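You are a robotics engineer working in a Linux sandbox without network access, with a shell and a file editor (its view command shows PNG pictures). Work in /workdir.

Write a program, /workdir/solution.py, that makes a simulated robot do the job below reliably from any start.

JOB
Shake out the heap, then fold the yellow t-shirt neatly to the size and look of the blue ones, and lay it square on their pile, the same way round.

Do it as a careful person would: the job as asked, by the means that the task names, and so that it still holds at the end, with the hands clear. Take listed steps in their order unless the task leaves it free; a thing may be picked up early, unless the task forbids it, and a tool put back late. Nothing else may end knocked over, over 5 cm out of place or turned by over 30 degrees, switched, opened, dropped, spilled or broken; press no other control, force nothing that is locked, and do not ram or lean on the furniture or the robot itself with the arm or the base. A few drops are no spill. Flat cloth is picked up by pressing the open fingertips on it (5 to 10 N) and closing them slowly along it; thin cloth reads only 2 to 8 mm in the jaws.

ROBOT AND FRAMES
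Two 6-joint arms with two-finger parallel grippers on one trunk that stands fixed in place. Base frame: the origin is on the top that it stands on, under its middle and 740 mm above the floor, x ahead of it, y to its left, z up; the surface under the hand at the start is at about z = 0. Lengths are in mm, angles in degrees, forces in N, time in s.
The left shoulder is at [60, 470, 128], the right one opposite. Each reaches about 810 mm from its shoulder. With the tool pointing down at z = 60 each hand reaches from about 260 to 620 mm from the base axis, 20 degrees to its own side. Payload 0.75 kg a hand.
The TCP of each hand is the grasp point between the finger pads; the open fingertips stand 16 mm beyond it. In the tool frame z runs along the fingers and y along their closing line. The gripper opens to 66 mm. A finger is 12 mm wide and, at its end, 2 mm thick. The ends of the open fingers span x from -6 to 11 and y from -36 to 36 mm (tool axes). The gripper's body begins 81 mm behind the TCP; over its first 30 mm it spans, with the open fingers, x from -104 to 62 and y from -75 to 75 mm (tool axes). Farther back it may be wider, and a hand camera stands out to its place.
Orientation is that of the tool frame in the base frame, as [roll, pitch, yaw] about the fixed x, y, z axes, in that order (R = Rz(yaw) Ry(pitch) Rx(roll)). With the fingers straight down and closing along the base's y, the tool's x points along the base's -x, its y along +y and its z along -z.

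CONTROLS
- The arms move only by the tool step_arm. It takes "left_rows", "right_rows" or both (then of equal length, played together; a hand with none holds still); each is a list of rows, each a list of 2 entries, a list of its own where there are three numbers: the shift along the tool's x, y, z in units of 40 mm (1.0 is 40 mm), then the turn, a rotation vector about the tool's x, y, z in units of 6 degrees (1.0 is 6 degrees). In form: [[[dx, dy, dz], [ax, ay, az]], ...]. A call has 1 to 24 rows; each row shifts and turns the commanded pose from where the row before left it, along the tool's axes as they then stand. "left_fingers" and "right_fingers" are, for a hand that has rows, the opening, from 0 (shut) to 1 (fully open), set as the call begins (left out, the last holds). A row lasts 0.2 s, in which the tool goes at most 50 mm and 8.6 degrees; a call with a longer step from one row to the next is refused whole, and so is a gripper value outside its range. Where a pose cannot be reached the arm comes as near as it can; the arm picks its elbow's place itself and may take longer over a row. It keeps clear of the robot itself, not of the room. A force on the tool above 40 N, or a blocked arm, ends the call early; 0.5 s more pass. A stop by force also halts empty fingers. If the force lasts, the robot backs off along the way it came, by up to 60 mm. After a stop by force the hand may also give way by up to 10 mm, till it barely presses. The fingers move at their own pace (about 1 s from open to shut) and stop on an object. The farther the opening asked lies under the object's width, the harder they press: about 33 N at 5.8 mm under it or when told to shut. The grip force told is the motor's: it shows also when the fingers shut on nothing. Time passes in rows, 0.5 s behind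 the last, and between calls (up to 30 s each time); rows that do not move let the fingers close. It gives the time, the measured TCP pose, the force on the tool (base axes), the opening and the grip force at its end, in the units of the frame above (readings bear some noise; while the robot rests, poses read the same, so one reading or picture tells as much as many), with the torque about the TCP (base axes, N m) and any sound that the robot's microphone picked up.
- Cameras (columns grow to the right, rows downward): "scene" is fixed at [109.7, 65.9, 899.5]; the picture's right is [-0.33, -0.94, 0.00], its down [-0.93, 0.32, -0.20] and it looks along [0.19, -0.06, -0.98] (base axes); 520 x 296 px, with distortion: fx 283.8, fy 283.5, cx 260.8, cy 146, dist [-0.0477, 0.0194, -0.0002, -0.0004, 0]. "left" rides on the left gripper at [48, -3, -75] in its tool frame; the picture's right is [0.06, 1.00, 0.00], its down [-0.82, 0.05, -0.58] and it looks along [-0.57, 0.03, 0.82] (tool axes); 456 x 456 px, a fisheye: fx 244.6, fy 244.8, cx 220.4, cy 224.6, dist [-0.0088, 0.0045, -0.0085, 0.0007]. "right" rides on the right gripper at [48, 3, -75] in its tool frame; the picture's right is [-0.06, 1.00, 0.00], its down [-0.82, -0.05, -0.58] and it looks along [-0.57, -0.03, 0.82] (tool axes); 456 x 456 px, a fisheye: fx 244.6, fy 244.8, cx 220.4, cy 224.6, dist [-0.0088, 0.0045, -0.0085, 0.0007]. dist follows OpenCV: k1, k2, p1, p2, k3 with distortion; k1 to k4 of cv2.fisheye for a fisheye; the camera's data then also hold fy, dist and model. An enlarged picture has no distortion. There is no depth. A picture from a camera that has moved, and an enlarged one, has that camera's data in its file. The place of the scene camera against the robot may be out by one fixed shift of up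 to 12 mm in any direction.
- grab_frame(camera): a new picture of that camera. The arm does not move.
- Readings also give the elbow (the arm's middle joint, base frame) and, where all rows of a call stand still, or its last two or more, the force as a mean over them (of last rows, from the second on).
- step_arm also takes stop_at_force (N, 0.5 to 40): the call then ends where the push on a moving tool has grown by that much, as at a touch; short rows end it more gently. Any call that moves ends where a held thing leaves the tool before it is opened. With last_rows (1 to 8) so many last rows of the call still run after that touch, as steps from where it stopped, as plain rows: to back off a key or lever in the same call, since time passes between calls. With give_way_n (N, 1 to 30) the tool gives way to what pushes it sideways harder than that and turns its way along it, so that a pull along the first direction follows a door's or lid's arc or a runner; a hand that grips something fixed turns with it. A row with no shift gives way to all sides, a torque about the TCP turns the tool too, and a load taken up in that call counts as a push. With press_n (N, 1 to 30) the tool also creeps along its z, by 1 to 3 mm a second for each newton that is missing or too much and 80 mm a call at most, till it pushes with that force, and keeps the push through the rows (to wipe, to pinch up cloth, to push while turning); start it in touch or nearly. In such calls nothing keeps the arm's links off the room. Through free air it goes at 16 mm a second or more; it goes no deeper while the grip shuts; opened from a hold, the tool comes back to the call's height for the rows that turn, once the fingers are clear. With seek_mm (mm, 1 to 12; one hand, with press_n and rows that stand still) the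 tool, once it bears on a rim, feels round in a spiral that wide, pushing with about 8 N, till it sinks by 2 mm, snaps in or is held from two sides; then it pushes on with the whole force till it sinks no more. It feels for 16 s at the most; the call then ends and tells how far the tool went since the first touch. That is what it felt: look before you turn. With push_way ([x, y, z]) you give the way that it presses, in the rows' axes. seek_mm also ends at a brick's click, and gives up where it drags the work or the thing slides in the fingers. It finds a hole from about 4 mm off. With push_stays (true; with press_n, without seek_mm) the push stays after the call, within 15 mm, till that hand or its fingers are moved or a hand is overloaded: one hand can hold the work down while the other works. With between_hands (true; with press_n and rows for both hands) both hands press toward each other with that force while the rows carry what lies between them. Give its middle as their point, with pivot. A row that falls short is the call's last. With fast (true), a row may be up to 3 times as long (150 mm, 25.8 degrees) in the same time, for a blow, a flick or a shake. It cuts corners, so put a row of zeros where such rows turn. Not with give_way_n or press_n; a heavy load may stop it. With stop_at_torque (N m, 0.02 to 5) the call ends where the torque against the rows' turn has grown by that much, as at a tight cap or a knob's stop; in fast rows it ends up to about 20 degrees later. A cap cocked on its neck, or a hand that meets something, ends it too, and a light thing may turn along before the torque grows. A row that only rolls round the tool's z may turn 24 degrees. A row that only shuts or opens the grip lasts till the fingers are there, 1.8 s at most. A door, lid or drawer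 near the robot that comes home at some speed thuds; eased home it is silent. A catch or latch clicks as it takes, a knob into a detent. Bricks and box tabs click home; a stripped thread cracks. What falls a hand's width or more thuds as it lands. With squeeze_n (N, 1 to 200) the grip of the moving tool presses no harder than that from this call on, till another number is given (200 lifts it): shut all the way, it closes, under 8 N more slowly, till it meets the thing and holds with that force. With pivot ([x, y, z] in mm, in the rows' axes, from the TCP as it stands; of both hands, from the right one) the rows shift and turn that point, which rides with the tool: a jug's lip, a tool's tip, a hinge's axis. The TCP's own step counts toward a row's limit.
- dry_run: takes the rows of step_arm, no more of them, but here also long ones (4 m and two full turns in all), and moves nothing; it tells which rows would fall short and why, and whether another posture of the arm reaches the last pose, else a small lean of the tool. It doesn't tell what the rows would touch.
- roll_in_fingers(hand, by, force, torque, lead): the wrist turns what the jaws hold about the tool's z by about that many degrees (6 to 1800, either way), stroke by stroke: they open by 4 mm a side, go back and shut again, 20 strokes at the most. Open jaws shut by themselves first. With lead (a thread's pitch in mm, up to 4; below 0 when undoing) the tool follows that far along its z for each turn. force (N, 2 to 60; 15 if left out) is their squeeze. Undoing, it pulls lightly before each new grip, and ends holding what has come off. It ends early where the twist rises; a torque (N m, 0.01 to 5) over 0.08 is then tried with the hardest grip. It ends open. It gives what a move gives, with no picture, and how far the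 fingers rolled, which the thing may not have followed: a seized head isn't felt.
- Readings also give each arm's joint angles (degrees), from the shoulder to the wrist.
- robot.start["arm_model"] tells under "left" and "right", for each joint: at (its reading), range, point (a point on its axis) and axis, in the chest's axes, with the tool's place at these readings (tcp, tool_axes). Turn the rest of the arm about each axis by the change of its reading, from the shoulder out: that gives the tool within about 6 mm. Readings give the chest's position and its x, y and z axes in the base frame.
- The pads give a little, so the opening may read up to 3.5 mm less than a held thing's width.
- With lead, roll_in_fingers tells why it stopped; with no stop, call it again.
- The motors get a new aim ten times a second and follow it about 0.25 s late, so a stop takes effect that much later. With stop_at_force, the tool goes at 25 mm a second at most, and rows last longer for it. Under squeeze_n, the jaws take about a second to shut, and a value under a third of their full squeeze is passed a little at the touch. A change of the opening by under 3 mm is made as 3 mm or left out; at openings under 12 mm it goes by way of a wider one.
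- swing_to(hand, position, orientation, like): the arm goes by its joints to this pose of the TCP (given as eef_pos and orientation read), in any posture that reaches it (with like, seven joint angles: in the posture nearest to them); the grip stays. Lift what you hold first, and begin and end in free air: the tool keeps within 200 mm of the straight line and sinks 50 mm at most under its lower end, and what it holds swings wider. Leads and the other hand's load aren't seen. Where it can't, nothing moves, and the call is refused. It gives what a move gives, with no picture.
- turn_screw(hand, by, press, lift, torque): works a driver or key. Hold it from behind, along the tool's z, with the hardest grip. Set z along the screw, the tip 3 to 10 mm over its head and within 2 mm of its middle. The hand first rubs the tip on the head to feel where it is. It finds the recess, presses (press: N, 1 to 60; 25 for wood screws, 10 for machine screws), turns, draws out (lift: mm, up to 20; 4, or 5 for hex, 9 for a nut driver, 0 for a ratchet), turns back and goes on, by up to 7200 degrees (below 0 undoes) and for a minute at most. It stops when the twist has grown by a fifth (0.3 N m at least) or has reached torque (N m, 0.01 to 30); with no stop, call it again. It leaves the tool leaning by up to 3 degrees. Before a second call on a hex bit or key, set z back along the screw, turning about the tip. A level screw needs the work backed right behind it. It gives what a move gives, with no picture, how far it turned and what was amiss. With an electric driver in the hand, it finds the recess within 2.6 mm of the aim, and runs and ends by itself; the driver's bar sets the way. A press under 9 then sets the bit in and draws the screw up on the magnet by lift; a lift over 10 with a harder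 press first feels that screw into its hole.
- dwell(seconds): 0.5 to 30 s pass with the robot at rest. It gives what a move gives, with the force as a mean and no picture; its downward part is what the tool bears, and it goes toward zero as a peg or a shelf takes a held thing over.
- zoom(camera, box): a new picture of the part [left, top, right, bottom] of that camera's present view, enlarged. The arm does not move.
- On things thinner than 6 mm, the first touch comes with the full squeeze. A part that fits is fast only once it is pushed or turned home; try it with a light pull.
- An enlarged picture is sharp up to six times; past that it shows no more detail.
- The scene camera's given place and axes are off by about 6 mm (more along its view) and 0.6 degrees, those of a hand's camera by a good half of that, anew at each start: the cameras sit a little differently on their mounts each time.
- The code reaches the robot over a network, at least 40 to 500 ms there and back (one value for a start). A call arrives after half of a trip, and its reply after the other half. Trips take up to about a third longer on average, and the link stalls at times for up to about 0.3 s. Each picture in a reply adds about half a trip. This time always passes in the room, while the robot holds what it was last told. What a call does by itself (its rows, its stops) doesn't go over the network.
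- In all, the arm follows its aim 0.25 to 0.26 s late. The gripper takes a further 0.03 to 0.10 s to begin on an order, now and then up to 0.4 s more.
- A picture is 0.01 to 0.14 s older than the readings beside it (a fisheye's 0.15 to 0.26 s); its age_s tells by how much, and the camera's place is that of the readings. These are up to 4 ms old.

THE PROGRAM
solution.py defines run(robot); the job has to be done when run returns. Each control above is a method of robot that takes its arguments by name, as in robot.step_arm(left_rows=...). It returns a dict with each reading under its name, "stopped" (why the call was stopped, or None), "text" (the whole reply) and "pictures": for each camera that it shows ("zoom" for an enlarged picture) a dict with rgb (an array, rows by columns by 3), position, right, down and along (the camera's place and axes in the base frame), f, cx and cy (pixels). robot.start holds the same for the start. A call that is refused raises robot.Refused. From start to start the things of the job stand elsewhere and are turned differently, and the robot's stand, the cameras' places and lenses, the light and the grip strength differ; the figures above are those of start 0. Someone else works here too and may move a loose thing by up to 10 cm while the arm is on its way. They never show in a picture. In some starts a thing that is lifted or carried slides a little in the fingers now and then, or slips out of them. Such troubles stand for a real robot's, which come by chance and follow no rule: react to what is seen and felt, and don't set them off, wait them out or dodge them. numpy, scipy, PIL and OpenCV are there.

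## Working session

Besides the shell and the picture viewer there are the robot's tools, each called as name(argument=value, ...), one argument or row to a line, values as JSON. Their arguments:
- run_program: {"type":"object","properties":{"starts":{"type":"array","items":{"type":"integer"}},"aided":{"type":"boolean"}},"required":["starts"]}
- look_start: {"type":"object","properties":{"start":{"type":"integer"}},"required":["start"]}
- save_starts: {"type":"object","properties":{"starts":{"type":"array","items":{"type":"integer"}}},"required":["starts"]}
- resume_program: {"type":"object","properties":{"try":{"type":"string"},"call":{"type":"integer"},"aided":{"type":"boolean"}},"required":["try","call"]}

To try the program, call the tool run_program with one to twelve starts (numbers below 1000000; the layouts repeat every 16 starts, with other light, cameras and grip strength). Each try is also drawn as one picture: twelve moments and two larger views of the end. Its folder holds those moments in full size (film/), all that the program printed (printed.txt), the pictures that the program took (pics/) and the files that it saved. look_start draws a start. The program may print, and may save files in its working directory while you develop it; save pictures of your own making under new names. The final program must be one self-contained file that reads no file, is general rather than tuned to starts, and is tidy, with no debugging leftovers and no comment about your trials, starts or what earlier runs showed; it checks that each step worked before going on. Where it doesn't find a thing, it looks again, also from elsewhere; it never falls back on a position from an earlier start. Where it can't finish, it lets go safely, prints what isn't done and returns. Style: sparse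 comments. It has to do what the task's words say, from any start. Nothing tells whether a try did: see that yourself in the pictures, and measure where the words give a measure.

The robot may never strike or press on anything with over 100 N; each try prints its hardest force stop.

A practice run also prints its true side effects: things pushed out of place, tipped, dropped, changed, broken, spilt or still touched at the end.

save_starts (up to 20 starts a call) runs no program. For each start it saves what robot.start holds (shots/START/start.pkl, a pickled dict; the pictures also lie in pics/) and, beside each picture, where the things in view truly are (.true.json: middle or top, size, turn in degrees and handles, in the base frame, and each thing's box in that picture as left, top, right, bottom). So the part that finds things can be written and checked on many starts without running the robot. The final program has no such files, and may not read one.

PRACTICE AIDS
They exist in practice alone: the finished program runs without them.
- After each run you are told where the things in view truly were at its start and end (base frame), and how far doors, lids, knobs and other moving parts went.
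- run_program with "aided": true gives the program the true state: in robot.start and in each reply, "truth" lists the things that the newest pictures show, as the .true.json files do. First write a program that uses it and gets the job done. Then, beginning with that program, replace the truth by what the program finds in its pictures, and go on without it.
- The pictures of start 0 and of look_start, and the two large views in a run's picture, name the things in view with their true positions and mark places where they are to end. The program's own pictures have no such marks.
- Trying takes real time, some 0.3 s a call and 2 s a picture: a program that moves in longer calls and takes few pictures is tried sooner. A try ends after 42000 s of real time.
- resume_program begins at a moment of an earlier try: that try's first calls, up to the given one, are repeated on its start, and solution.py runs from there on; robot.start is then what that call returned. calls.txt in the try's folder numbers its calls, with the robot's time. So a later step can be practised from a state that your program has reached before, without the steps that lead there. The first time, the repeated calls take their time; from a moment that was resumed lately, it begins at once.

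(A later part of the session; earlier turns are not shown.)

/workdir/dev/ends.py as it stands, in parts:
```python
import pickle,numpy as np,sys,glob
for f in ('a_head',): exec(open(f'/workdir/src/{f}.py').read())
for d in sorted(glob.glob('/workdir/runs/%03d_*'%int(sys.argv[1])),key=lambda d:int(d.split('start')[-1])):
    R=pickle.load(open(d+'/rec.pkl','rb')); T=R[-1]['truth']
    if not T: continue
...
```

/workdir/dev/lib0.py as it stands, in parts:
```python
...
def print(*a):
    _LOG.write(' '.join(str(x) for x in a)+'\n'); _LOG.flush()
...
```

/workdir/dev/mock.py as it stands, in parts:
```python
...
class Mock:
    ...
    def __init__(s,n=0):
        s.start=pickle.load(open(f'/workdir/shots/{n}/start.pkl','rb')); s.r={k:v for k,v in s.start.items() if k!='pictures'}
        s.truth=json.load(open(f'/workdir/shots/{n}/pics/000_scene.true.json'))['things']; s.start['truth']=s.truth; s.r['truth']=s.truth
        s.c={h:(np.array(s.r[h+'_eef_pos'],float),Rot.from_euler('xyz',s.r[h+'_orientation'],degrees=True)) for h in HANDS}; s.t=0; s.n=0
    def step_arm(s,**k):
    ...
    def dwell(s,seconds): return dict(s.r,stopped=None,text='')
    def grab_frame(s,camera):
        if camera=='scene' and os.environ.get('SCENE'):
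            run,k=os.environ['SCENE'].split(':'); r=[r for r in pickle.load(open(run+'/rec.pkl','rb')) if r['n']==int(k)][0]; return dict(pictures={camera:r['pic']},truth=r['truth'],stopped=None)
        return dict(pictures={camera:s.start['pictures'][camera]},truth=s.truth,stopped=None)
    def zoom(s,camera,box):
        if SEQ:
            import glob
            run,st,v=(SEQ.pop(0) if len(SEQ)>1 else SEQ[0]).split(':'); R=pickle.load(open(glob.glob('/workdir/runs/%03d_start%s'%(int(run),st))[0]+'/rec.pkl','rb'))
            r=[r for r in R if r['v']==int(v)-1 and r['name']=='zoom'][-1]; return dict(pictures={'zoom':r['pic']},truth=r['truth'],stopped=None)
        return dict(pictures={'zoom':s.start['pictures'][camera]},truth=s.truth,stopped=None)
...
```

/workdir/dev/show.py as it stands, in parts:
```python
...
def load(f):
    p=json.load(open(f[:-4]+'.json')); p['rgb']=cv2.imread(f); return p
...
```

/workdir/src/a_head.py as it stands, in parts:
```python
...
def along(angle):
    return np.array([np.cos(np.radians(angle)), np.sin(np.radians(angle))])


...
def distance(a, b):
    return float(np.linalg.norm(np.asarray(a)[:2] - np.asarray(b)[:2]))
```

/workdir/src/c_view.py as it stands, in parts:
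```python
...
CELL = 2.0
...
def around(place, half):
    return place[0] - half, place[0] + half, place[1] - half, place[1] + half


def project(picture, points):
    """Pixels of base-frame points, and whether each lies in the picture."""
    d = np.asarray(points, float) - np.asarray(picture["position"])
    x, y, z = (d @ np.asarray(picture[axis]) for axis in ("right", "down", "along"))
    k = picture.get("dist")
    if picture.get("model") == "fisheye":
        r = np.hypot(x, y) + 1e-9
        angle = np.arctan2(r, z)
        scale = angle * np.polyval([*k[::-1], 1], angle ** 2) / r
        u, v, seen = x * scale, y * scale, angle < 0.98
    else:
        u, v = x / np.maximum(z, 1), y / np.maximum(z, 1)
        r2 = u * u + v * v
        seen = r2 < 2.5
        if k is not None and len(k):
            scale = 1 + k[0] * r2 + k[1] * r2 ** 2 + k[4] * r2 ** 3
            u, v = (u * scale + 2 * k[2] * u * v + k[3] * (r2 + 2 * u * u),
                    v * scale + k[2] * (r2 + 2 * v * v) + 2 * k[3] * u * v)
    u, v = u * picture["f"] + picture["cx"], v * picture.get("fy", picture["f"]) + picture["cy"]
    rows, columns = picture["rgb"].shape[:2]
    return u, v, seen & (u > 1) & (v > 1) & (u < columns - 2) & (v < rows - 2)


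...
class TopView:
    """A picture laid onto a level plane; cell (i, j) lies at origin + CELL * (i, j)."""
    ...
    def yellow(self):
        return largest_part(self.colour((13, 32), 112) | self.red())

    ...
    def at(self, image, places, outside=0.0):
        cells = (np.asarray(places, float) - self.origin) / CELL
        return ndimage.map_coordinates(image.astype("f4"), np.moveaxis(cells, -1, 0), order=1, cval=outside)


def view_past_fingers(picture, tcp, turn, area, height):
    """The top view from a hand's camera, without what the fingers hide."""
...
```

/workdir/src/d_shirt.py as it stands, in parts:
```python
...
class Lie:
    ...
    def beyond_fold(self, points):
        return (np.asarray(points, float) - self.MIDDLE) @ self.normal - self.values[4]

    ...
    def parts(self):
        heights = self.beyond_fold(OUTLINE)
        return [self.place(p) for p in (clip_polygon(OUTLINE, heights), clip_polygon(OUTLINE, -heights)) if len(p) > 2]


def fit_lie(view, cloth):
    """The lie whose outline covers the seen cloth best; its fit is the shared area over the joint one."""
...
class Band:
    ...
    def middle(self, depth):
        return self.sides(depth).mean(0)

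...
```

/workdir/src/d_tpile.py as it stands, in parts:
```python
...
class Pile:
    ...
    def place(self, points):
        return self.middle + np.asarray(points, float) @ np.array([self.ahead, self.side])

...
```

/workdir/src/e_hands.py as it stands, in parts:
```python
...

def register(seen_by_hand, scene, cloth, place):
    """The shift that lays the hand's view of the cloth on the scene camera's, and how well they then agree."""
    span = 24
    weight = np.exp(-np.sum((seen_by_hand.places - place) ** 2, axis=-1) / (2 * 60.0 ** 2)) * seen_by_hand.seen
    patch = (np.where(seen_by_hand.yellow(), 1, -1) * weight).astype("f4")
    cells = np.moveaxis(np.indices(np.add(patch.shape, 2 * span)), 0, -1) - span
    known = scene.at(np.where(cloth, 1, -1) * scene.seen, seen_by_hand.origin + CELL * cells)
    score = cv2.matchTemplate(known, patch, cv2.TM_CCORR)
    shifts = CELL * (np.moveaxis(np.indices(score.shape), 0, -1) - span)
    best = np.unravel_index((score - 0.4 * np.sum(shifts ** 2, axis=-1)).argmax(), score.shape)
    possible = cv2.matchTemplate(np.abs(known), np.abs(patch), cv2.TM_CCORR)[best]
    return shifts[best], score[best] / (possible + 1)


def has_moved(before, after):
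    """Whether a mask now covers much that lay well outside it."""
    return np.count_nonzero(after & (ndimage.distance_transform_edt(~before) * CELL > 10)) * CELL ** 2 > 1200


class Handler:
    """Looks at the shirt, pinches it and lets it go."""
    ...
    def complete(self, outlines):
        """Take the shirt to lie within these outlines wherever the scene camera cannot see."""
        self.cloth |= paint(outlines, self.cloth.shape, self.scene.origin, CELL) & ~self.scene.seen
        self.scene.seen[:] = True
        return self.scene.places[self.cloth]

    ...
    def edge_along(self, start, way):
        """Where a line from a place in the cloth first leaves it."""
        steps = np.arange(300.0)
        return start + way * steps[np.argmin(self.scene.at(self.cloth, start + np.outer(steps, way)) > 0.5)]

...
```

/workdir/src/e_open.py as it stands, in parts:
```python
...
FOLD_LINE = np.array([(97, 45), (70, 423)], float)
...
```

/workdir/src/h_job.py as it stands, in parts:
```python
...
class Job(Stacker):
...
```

View /workdir/tmp/m.png

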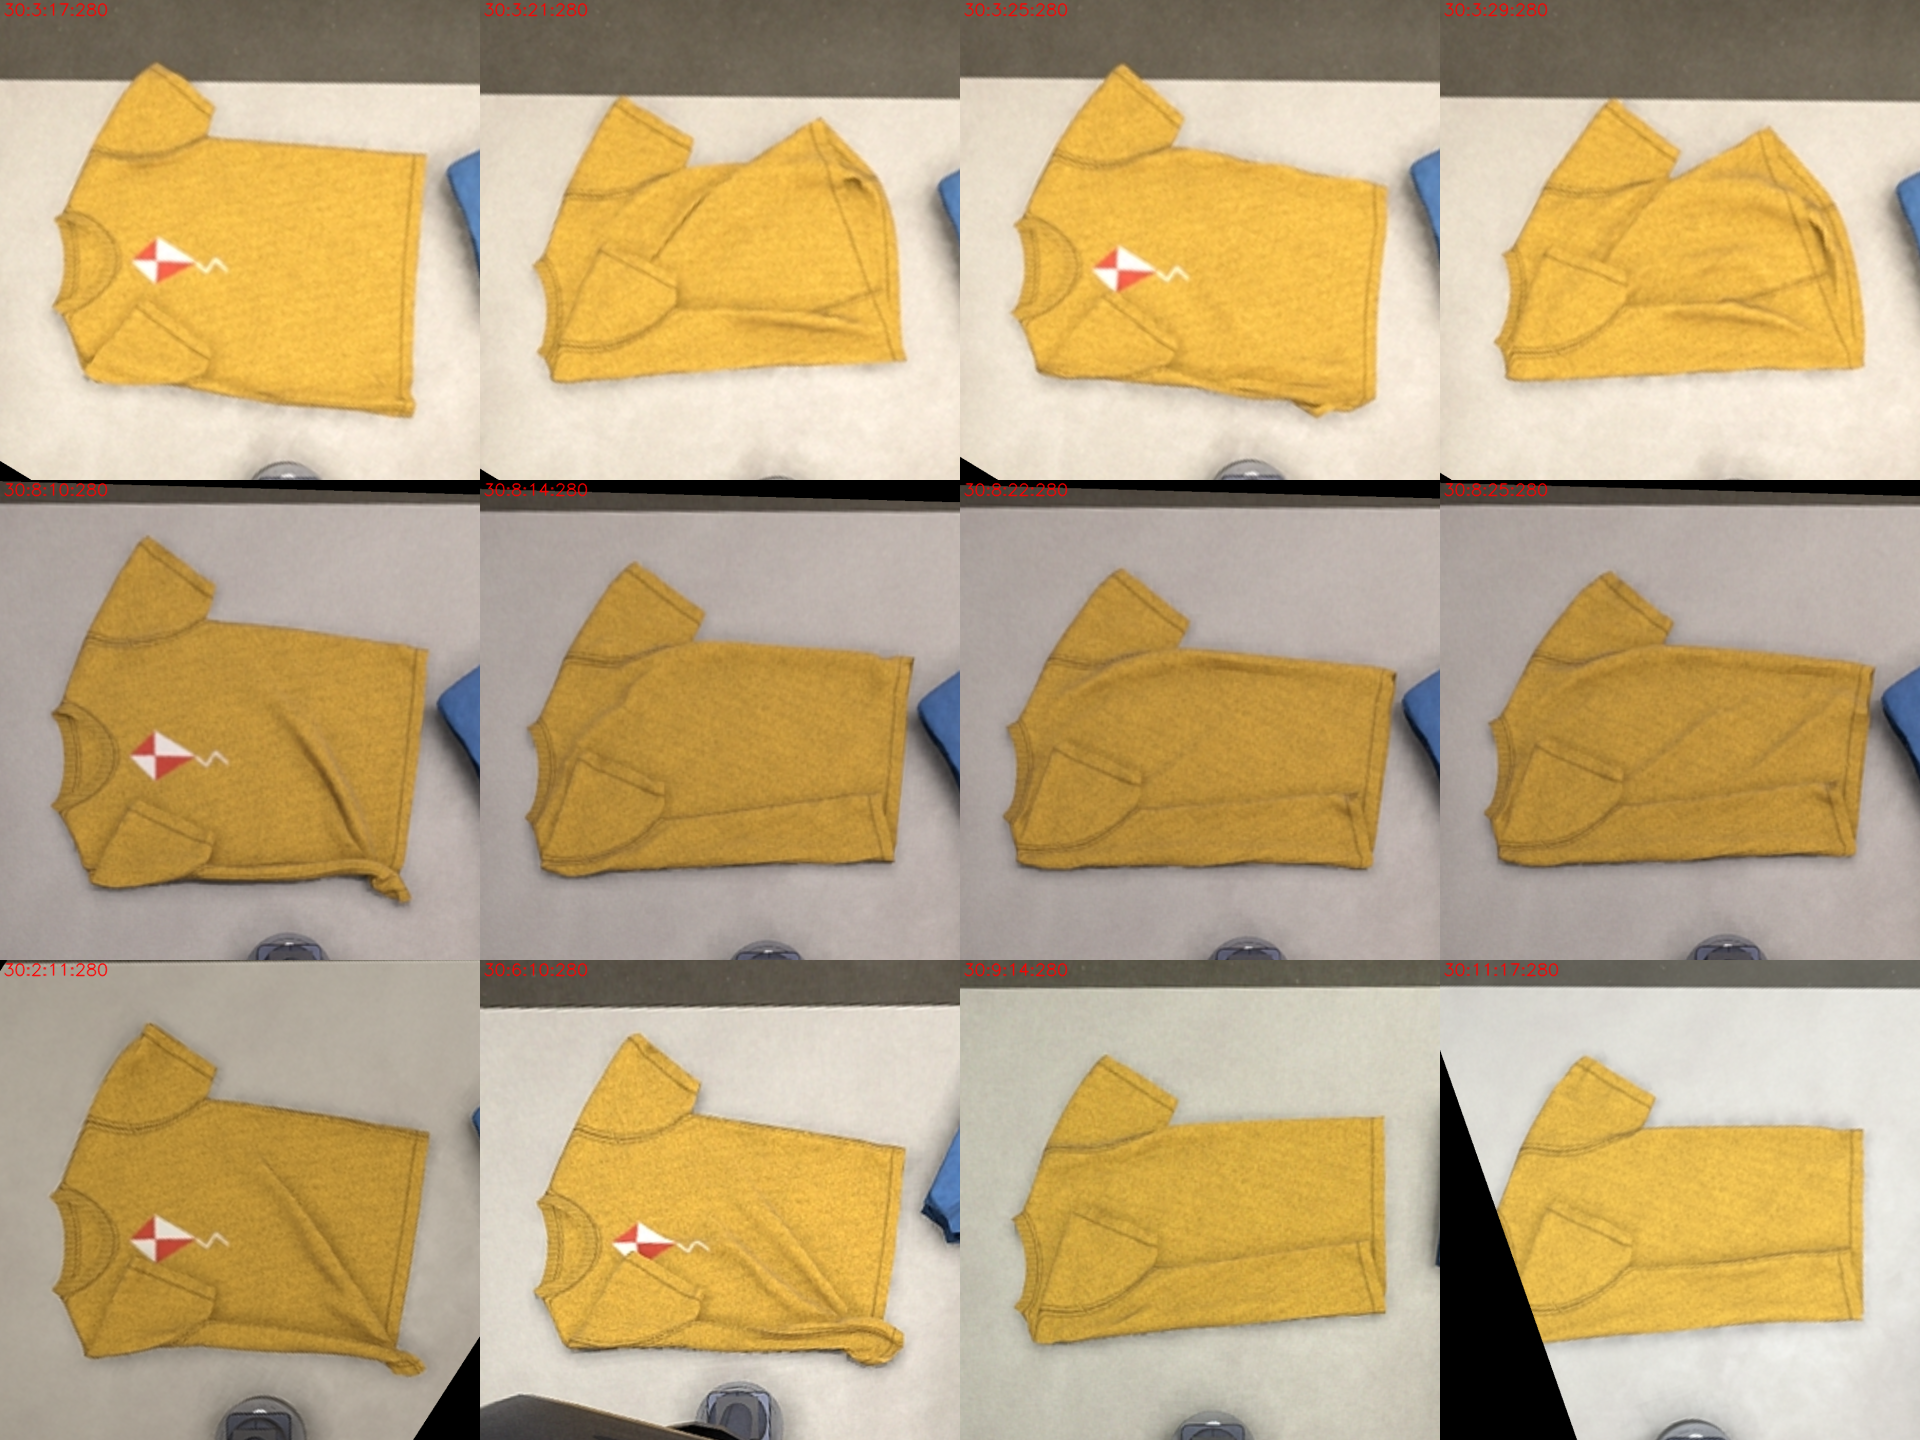

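```bash
cd /workdir && cat > tmp/stb.py <<'E'
import pickle,sys,os,re,glob
src=''.join(open(f'/workdir/src/{f}').read() for f in sorted(os.listdir('/workdir/src')) if f.endswith('.py'))
def log(*a,**k): pass
exec(src)
for d in sorted(glob.glob('/workdir/runs/%03d_*'%int(sys.argv[1])),key=lambda d:int(d.split('start')[-1])):
    R=pickle.load(open(d+'/rec.pkl','rb')); txt=open(d+'/log.txt').read()
    for m in re.finditer(r'<v(\d+)> lie \[(.*?)\] ([\d.]+) (\w+) (\w+)',txt):
        if float(m.group(3))<.88: continue
        r=[x for x in R if x['v']==int(m.group(1))-1][-1]; H=Job.__new__(Job); H.scene=V=TopView(r['pic']); H.cloth=V.yellow(); L=fit_lie(V,H.cloth); H.complete(L.parts())
        if L.down[1]>-.9: continue
        out=L.across*L.far
        e=lambda t,s:round(distance(L.place((0,t)),H.edge_along(L.place((0,t)),s*out)))
        print(d.split('start')[-1],m.group(1),round(L.fit,3),'up' if m.group(5)=='True' else 'dn','near',[e(t,-1) for t in (70,230,400)],'far',[e(t,1) for t in (230,400)],'fold',L.beyond_fold(FOLD_LINE*(-L.far,1)).round(),'x',L.middle.round(), round(L.values[2]))
E
python3 tmp/stb.py 30; for s in 0 1 2 4 5 6 7 8 9 10 11; do grep -v truth runs/030_start$s/log.txt | grep -E '> (lie|lay)|5r P' | grep -A2 'True True' | grep '5r P' | sed "s/^/$s /" | cut -c1-130; done
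```

```text
0 10 0.954 up near [145, 128, 144] far [161, 157] fold [-26. -68.] x [245.  35.] 268
0 14 0.974 dn near [91, 81, 74] far [158, 159] fold [ 7. -1.] x [224.  33.] 271
1 10 0.977 up near [131, 136, 146] far [161, 156] fold [-31. -73.] x [249.  43.] 270
1 14 0.978 dn near [94, 87, 77] far [161, 160] fold [ 3. -4.] x [229.  31.] 272
2 11 0.934 up near [154, 128, 121] far [162, 153] fold [-52. -41.] x [245.  48.] 264
2 15 0.95 dn near [152, 141, 143] far [157, 158] fold [-48. -70.] x [250.  26.] 267
2 19 0.961 up near [132, 136, 148] far [161, 158] fold [-26. -77.] x [236.  47.] 271
2 23 0.96 dn near [86, 78, 75] far [159, 160] fold [14. -1.] x [216.  36.] 273
3 17 0.963 up near [132, 141, 150] far [161, 157] fold [-31. -79.] x [252.  69.] 267
3 21 0.93 dn near [84, 83, 86] far [159, 152] fold [ 14. -12.] x [242.  76.] 274
3 25 0.941 up near [120, 114, 123] far [162, 149] fold [-17. -49.] x [235.  72.] 264
3 29 0.896 dn near [91, 72, 54] far [175, 121] fold [ 7. 21.] x [231.  68.] 266
4 10 0.963 up near [155, 145, 149] far [160, 157] fold [-50. -73.] x [259.  19.] 265
4 14 0.96 dn near [97, 86, 85] far [161, 160] fold [ 3. -6.] x [233.  24.] 270
5 10 0.948 up near [149, 135, 131] far [162, 156] fold [-45. -54.] x [250.  28.] 263
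5 14 0.976 dn near [97, 85, 76] far [164, 157] fold [-0. -3.] x [240.  25.] 270
5 17 0.982 dn near [98, 86, 75] far [163, 160] fold [-1. -3.] x [244.  22.] 272
6 10 0.935 up near [124, 109, 100] far [163, 153] fold [-24. -22.] x [220.  40.] 264
6 14 0.972 dn near [125, 129, 139] far [160, 162] fold [-19. -68.] x [234.  33.] 269
6 18 0.974 up near [119, 128, 144] far [161, 162] fold [-13. -74.] x [234.  47.] 272
6 22 0.976 dn near [77, 69, 67] far [160, 160] fold [21.  8.] x [215.  34.] 273
6 25 0.982 dn near [77, 67, 62] far [162, 161] fold [23. 12.] x [217.  34.] 274
7 10 0.956 up near [150, 134, 127] far [161, 156] fold [-46. -54.] x [243.  36.] 264
7 14 0.974 dn near [101, 86, 73] far [159, 160] fold [-6.  4.] x [233.  27.] 270
8 10 0.943 up near [159, 142, 134] far [162, 154] fold [-64. -50.] x [271.  73.] 265
8 14 0.964 dn near [128, 105, 88] far [160, 156] fold [-31. -12.] x [260.  68.] 266
8 18 0.965 up near [146, 143, 149] far [163, 157] fold [-44. -76.] x [259.  68.] 263
8 22 0.967 dn near [111, 93, 79] far [163, 159] fold [-12.  -4.] x [244.  69.] 265
8 25 0.974 dn near [108, 90, 71] far [164, 160] fold [-10.   4.] x [245.  66.] 266
9 10 0.975 up near [135, 138, 152] far [161, 156] fold [-29. -82.] x [245.  31.] 268
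9 14 0.978 dn near [91, 80, 75] far [159, 158] fold [ 8. -1.] x [230.  25.] 272
10 10 0.971 up near [160, 157, 163] far [163, 160] fold [-62. -87.] x [272.  25.] 265
10 14 0.962 dn near [104, 89, 77] far [161, 162] fold [-7. -2.] x [239.  36.] 267
10 17 0.972 dn near [104, 87, 72] far [160, 161] fold [-7.  2.] x [242.  33.] 267
11 10 0.969 up near [133, 140, 152] far [161, 153] fold [-32. -80.] x [245.  33.] 270
11 14 0.969 dn near [93, 80, 74] far [159, 161] fold [6. 3.] x [237.  32.] 270
11 17 0.977 dn near [91, 78, 70] far [161, 157] fold [8. 7.] x [241.  28.] 271
0   [47 t=101.4 +183] 5r P L[338 209  17] F[ 2 -2  9] w3.4 g12.4 R[ 295 -176   18] F[1 0 8] w3.1 g32.8 
1   [48 t=95.7 +156] 5r P L[342 222  19] F[0 0 8] w3.8 g10.3 R[ 306 -154   20] F[-1  0  7] w3.6 g33.2 
2   [78 t=147.4 +120] 5r P L[307 215  18] F[ 2 -2  9] w4.0 g7.9 R[ 280 -158   19] F[0 0 8] w4.0 g6.6 
4   [44 t=106.3 +179] 5r P L[376 190  18] F[-3  2  7] w3.7 g8.9 R[ 312 -190   19] F[2 3 8] w3.7 g23.6 
5   [46 t=108.9 +162] 5r P L[362 181  18] F[-3  2  8] w4.0 g6.9 R[ 292 -174   19] F[1 1 8] w4.6 g6.3 
6   [75 t=160.9 +131] 5r P L[301 224  17] F[ 1 -2  9] w3.4 g13.2 R[ 293 -163   19] F[-1  1  8] w4.2 g9.2 
7   [48 t=96.8 +79] 5r P L[360 200  19] F[0 0 8] w3.1 g28.5 R[ 291 -158   17] F[2 2 7] w3.7 g27.5 
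8   [49 t=98.0 +153] 5r P L[378 220  19] F[1 0 7] w3.7 g8.6 R[ 307 -147   21] F[0 0 7] w3.7 g11.5 
8   [75 t=153.5 +132] 5r P L[378 215  19] F[0 0 8] w4.1 g9.0 R[ 281 -154   21] F[-1  1  8] w4.1 g9.8 
9   [47 t=98.2 +169] 5r P L[352 200  18] F[-2  2  8] w3.8 g8.5 R[ 311 -192   19] F[-2 -1  8] w4.1 g7.8 
10   [45 t=98.9 +198] 5r P L[386 187  19] F[ 1 -2 10] w4.1 g12.2 R[ 322 -177   18] F[1 1 9] w4.1 g9.7 
11   [44 t=104.6 +175] 5r P L[340 199  18] F[-1 -2  8] w4.6 g6.2 R[ 302 -177   18] F[-3 -1 10] w4.6 g5.5 
```

```bash
cd /workdir && cat > dev/sv.py <<'E'
import sys,pickle,glob,re,os
src=''.join(open(f'/workdir/src/{f}').read() for f in sorted(os.listdir('/workdir/src')) if f.endswith('.py'))
def log(*a,**k): pass
exec(src)
# usage: sv.py run:start:v ...  hand view at a sight, with the scene outline (after the shift) and the target
ims=[]; CELL=1.0
for a in sys.argv[1:]:
    run,st,v=a.split(':'); d='/workdir/runs/%03d_start%s'%(int(run),st); R=pickle.load(open(d+'/rec.pkl','rb')); txt=open(d+'/log.txt').read()
    m=re.search(r'<v%02d> sight (\w+) \[(.*?)\] \[(.*?)\] ([\d.]+) \[(.*?)\]'%int(v),txt); f=lambda s:np.array(s.split(),float)
    hand,place,shift,off=m.group(1),f(m.group(2)),f(m.group(3)),f(m.group(5)); off[:2]-=shift
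    i=[k for k,x in enumerate(R) if x['v']==int(v)-1 and x['name']=='grab_frame'][-1]; sc=[x for x in R[:i] if x['name']=='zoom' and x['pic']['rgb'] is not None][-1]
    p=dict(R[i]['pic']); p['position']=np.array(p['position'])-off; V=TopView(p,around(place,110),4.); S=TopView(sc['pic'],(-20,580,-420,500),4.)
    M=S.at(S.yellow(),V.places)>.5; im=V.rgb[...,::-1].copy(); im[M&~ndimage.binary_erosion(M,border_value=1)]=(255,0,0); cv2.circle(im,(110,110),2,(0,0,255),-1)
    im=cv2.resize(im[::-1,::-1],(330,330)); cv2.putText(im,f'{a} {shift} {m.group(4)}',(3,14),0,.45,(0,0,255),1,cv2.LINE_AA); ims.append(im)
n=min(6,len(ims))
while len(ims)%n: ims.append(ims[0]*0)
cv2.imwrite('/workdir/tmp/m.png',np.vstack([np.hstack(ims[i:i+n]) for i in range(0,len(ims),n)]))
E
python3 dev/sv.py 30:6:20 30:2:21 30:3:19 30:0:12 30:9:12 30:11:12 30:1:12 30:4:12 30:5:12 30:7:12 30:10:12 30:8:20 30:8:12 30:3:20 30:3:28 30:8:13 30:8:21 30:9:13
```

```text
(no output)
```

View /workdir/tmp/m.png

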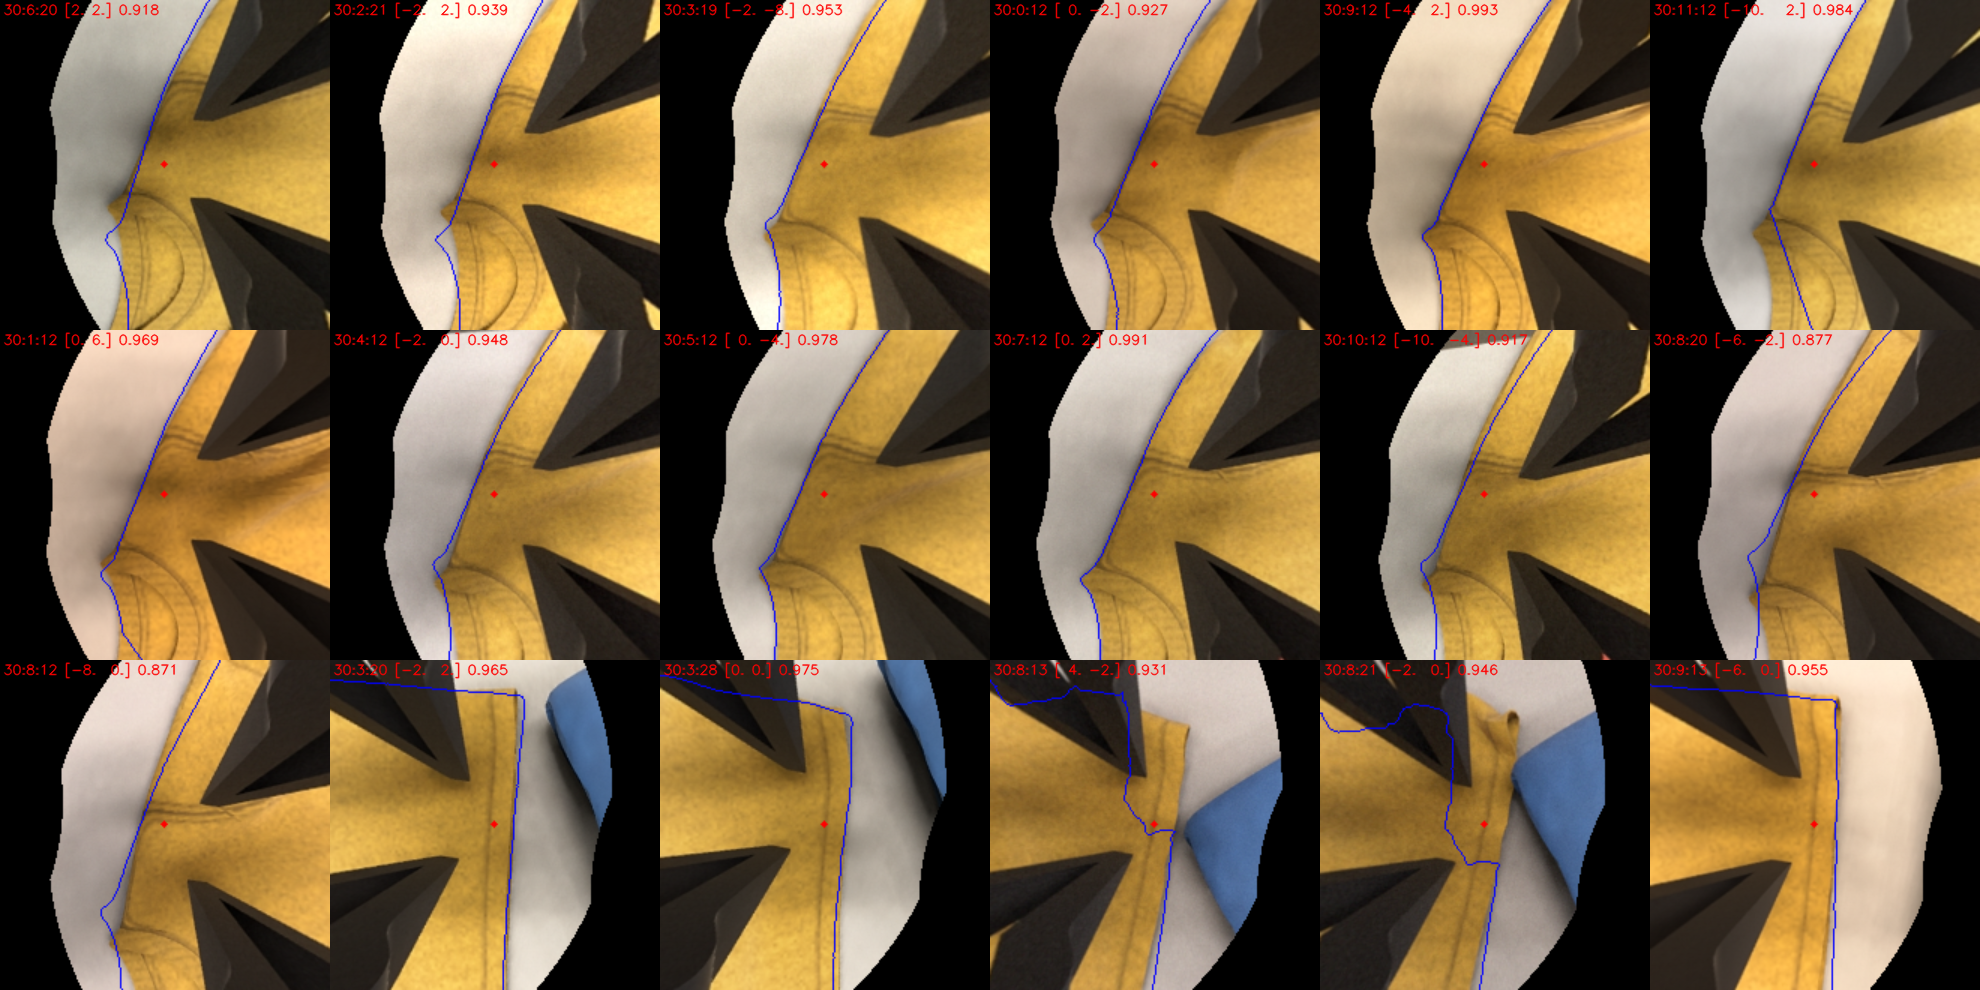

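```bash
cd /workdir && python3 - <<'E'
p='src/e_hands.py'; s=open(p).read()
a=s.index('def register('); b=s.index('def has_moved')
s=s[:a]+'''def register(seen_by_hand, scene, cloth, place):
    """The shift that, with a slight turn, lays the hand's view on the scene camera's, and how well they then agree."""
    span = 20
    weight = np.exp(-np.sum((seen_by_hand.places - place) ** 2, axis=-1) / (2 * 65.0 ** 2)) * seen_by_hand.seen
    patch = (np.where(seen_by_hand.yellow(), 1, -1) * weight).astype("f4")
    cells = np.moveaxis(np.indices(np.add(patch.shape, 2 * span)), 0, -1) - span
    shifts = CELL * cells[:2 * span + 1, :2 * span + 1]
    matches = []
    for turn in range(-9, 10):
        axes = np.array([along(turn), along(turn + 90)])
        known = scene.at(np.where(cloth, 1, -1) * scene.seen, place + (seen_by_hand.origin + CELL * cells - place) @ axes)
        shared = cv2.matchTemplate(known, patch, cv2.TM_CCORR)
        score = shared - PRIOR * np.sum(shifts ** 2, axis=-1) - 0.5 * turn ** 2
        best = np.unravel_index(score.argmax(), score.shape)
        possible = cv2.matchTemplate(np.abs(known), np.abs(patch), cv2.TM_CCORR)[best]
        matches.append((score[best], shifts[best] @ axes, shared[best] / (possible + 1), turn))
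    return max(matches, key=lambda match: match[0])[1:]


'''+s[b:]
open(p,'w').write(s)
E
cat > dev/reg.py <<'E'
import sys,pickle,glob,re,os
src=''.join(open(f'/workdir/src/{f}').read() for f in sorted(os.listdir('/workdir/src')) if f.endswith('.py'))
def log(*a,**k): pass
exec(src)
PRIOR=float(sys.argv[2]); ims=[]; want=set(sys.argv[3:]); f=lambda s:np.array(s.split(),float); rows=[]
for d in sorted(glob.glob('/workdir/runs/%03d_*'%int(sys.argv[1])),key=lambda d:int(d.split('start')[-1])):
    R=pickle.load(open(d+'/rec.pkl','rb')); st=d.split('start')[-1]; out=[]
    for l in open(d+'/log.txt'):
        m=re.match(r'<v(\d+)> (lie|strip|half|rope)',l)
        if m:
            S=TopView([x for x in R if x['v']==int(m.group(1))-1][-1]['pic']); C=S.yellow(); tag=m.group(2)
        m=re.match(r'<v(\d+)> sight (\w+) \[(.*?)\] \[(.*?)\] ([\d.]+) \[(.*?)\]',l)
        if not m: continue
        v=int(m.group(1)); hand,place,shift,off=m.group(2),f(m.group(3)),f(m.group(4)),f(m.group(6))
        r=[x for x in R if x['v']==v-1 and x['name']=='grab_frame'][-1]; p=dict(r['pic']); p['position']=np.array(p['position'])-off
        tcp=np.array(r['read'][hand+'_eef_pos'])-off; turn=Rotation.from_euler('xyz',r['read'][hand+'_orientation'],degrees=True)
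        V=view_past_fingers(p,tcp,turn,around(place,130),12 if tag=='half' else 4); sh,ag,tn=register(V,S,C,place)
        out.append(f"{hand[0]}{v}:{(off[:2]-sh).round().astype(int).tolist()}t{tn} {ag:.2f}({float(m.group(5)):.2f})".replace(', ',','))
        if f'{st}:{v}' in want:
            axes=np.array([along(tn),along(tn+90)]); M=S.at(C,place+sh+(V.places-place)@axes)>.5; im=V.rgb[...,::-1].copy(); im[~V.seen]//=2; im[M&~ndimage.binary_erosion(M,border_value=1)]=(255,0,0)
            im=cv2.resize(im[::-1,::-1],(330,330)); cv2.putText(im,f'{st}:{v} {sh.round()} {tn} {ag:.2f}',(3,14),0,.45,(0,0,255),1,cv2.LINE_AA); ims.append(im)
    for h in 'lr': print(st,' '.join(o for o in out if o[0]==h))
if ims:
    n=min(6,len(ims))
    while len(ims)%n: ims.append(ims[0]*0)
    cv2.imwrite('/workdir/tmp/m.png',np.vstack([np.hstack(ims[i:i+n]) for i in range(0,len(ims),n)]))
E
time python3 dev/reg.py 30 0.06 6:20 2:21 3:19 0:12 9:12 11:12 1:12 4:12 5:12 7:12 10:12 8:20 8:12 3:20 3:28 8:13 8:21 9:13
```

```text
0 l3:[-2,-4]t2 0.98(0.97) l8:[-10,0]t2 1.00(0.99) l12:[-2,-3]t5 0.99(0.93) l15:[-8,-2]t1 0.97(0.97) l24:[-8,-10]t2 1.00(0.98)
0 r5:[-12,-4]t-1 0.99(0.99) r9:[-14,-2]t0 0.99(0.99) r13:[-10,-4]t-2 0.99(0.97) r16:[-14,-6]t-2 0.99(0.99) r18:[-10,-4]t-2 0.99(0.99) r25:[-8,0]t-1 1.00(1.00)
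1 l3:[-1,12]t7 0.91(0.85) l8:[-2,16]t3 1.00(0.99) l12:[-18,14]t1 0.95(0.97) l15:[-2,8]t2 0.99(0.99)
1 r5:[-14,8]t0 1.00(0.99) r9:[-18,12]t4 0.99(0.99) r13:[-10,6]t3 0.99(0.95) r16:[-8,4]t2 0.99(0.99)
2 l4:[-19,-16]t5 0.96(0.94) l9:[-14,-20]t4 1.00(0.99) l13:[-26,-13]t3 0.99(0.96) l17:[-20,-14]t3 0.99(0.98) l21:[-5,-19]t4 0.99(0.94) l24:[-6,-17]t2 0.97(0.97) l34:[-12,-8]t2 0.99(0.99)
2 r6:[-24,-5]t2 0.99(0.99) r10:[-26,0]t0 1.00(0.99) r14:[-26,-2]t1 1.00(0.99) r18:[-28,-2]t1 1.00(0.99) r22:[-30,-2]t0 0.98(0.98) r25:[-26,-2]t0 0.99(0.99) r27:[-26,-4]t3 1.00(0.99) r35:[-24,-2]t1 1.00(1.00)
3 l3:[14,1]t-3 0.98(0.96) l6:[13,-6]t-4 0.91(0.88) l10:[8,-8]t-1 0.99(0.98) l15:[16,-10]t-2 1.00(0.99) l19:[13,4]t-3 0.99(0.95) l23:[16,2]t-3 0.99(0.96) l27:[12,5]t-4 0.99(0.94) l30:[19,-10]t-3 0.99(0.97)
3 r8:[18,-14]t0 0.95(0.95) r12:[24,-16]t0 1.00(0.99) r16:[26,-18]t-4 1.00(0.98) r20:[28,-18]t-2 0.98(0.96) r24:[24,-18]t0 0.99(0.99) r28:[24,-18]t-2 0.99(0.97) r32:[22,-14]t0 1.00(1.00)
4 l3:[0,2]t0 0.95(0.94) l8:[2,0]t-2 1.00(0.99) l12:[-2,2]t-4 0.99(0.95) l15:[0,-6]t-1 1.00(0.99) l24:[-1,8]t-3 0.99(0.98)
4 r5:[0,-6]t0 0.99(0.99) r9:[4,0]t-2 1.00(1.00) r13:[-2,-4]t0 0.98(0.98) r16:[-4,-2]t-1 0.99(0.99) r18:[-2,-2]t0 0.99(1.00) r25:[-8,-4]t0 0.99(0.99)
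5 l3:[-4,-8]t1 0.92(0.93) l8:[-4,-8]t1 1.00(1.00) l12:[-6,-4]t-1 0.99(0.98) l15:[-2,-6]t0 0.99(0.99) l18:[-2,-8]t2 0.99(0.99) l29:[-12,-4]t0 0.99(0.99) l35:[-12,0]t-2 1.00(0.99)
5 r5:[-4,8]t-2 1.00(1.00) r9:[-8,10]t2 0.99(0.99) r13:[0,8]t0 0.99(0.99) r16:[-4,6]t2 1.00(0.99) r19:[-2,8]t1 0.99(0.99) r21:[-2,8]t0 1.00(1.00) r30:[-4,0]t2 0.99(0.99) r36:[-6,0]t1 1.00(0.99)
6 l3:[-17,-9]t4 0.98(0.96) l8:[-15,0]t5 1.00(0.98) l12:[-18,0]t4 0.99(0.94) l16:[-22,2]t4 0.98(0.96) l20:[-7,-4]t6 0.99(0.92) l23:[-16,2]t2 0.98(0.97) l26:[-16,2]t3 0.99(0.98) l37:[-21,-14]t4 0.99(0.96)
6 r5:[-12,-10]t2 0.99(0.99) r9:[-10,-12]t0 0.99(0.99) r13:[-16,-10]t2 0.99(0.98) r17:[-14,-10]t1 1.00(0.99) r21:[-14,-12]t1 0.99(0.98) r24:[-20,-10]t0 0.99(0.99) r27:[-20,-10]t0 1.00(1.00) r29:[-14,-14]t2 1.00(0.99) r31:[-20,-14]t1 0.99(0.99) r38:[-22,-14]t1 1.00(1.00)
7 l3:[8,10]t2 0.96(0.96) l8:[4,12]t0 1.00(1.00) l12:[4,10]t0 0.99(0.99) l15:[6,8]t0 0.99(0.98) l24:[8,8]t-2 0.99(1.00)
7 r5:[0,14]t2 0.99(0.99) r9:[-2,12]t0 1.00(0.99) r13:[4,14]t1 0.99(0.97) r16:[6,14]t0 0.99(0.99) r18:[4,14]t0 1.00(0.99) r25:[14,14]t2 1.00(0.99)
8 l3:[-26,-16]t1 0.96(0.95) l8:[-16,-19]t-5 0.99(0.98) l12:[-16,-12]t-8 0.99(0.87) l16:[-12,-15]t-7 0.99(0.92) l20:[-21,-10]t-8 0.99(0.88) l23:[-14,-24]t0 0.94(0.94) l26:[-26,-12]t-6 0.98(0.91) l35:[-28,-5]t-5 0.99(0.96)
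8 r5:[-23,-13]t3 0.98(0.96) r9:[-10,-11]t4 0.99(0.97) r13:[-26,-11]t4 0.99(0.93) r17:[-24,-11]t3 0.99(0.97) r21:[-24,-10]t4 0.99(0.95) r24:[-24,-10]t3 0.99(0.98) r27:[-26,-12]t4 1.00(0.98) r29:[-30,-10]t3 1.00(0.99) r36:[-30,-6]t3 1.00(0.98)
9 l3:[2,-4]t4 0.94(0.93) l8:[2,4]t0 0.99(0.99) l12:[6,0]t1 0.99(0.99) l15:[4,-2]t0 0.99(0.99) l24:[4,0]t1 0.99(0.99)
9 r5:[2,-22]t1 0.98(0.97) r9:[0,-22]t2 0.99(1.00) r13:[8,-24]t3 0.99(0.95) r16:[4,-22]t3 1.00(0.99) r18:[2,-22]t0 1.00(1.00) r25:[6,-16]t2 1.00(0.99)
10 l3:[-16,-5]t-4 0.98(0.97) l8:[-13,-18]t-5 0.99(0.97) l12:[-9,0]t-6 0.99(0.92) l15:[-8,-8]t0 0.99(0.99) l18:[-12,-4]t-2 0.99(0.98) l27:[-26,-1]t-4 0.99(0.98)
10 r5:[-2,6]t0 0.99(0.99) r9:[2,6]t1 1.00(0.99) r13:[0,6]t-2 0.97(0.95) r16:[-4,8]t-1 0.99(1.00) r19:[-4,8]t0 0.99(0.99) r21:[-4,8]t-2 0.99(0.98) r28:[2,4]t0 1.00(1.00)
11 l3:[-12,-10]t2 0.96(0.96) l8:[-10,-12]t1 1.00(1.00) l12:[-47,10]t-4 0.94(0.98) l15:[-12,-6]t0 0.98(0.97) l18:[-10,-8]t0 0.98(0.98) l27:[-12,-12]t-2 0.99(1.00)
11 r5:[-10,-8]t0 0.99(0.99) r9:[-4,-6]t0 0.99(0.99) r13:[-8,-8]t-1 1.00(0.98) r16:[-10,-6]t-1 0.99(0.99) r19:[-12,-6]t0 0.99(0.99) r21:[-4,-8]t0 0.99(0.99) r28:[-10,-8]t-1 0.98(0.98)
real	0m14.293s
user	0m14.049s
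sys	0m0.349s
```

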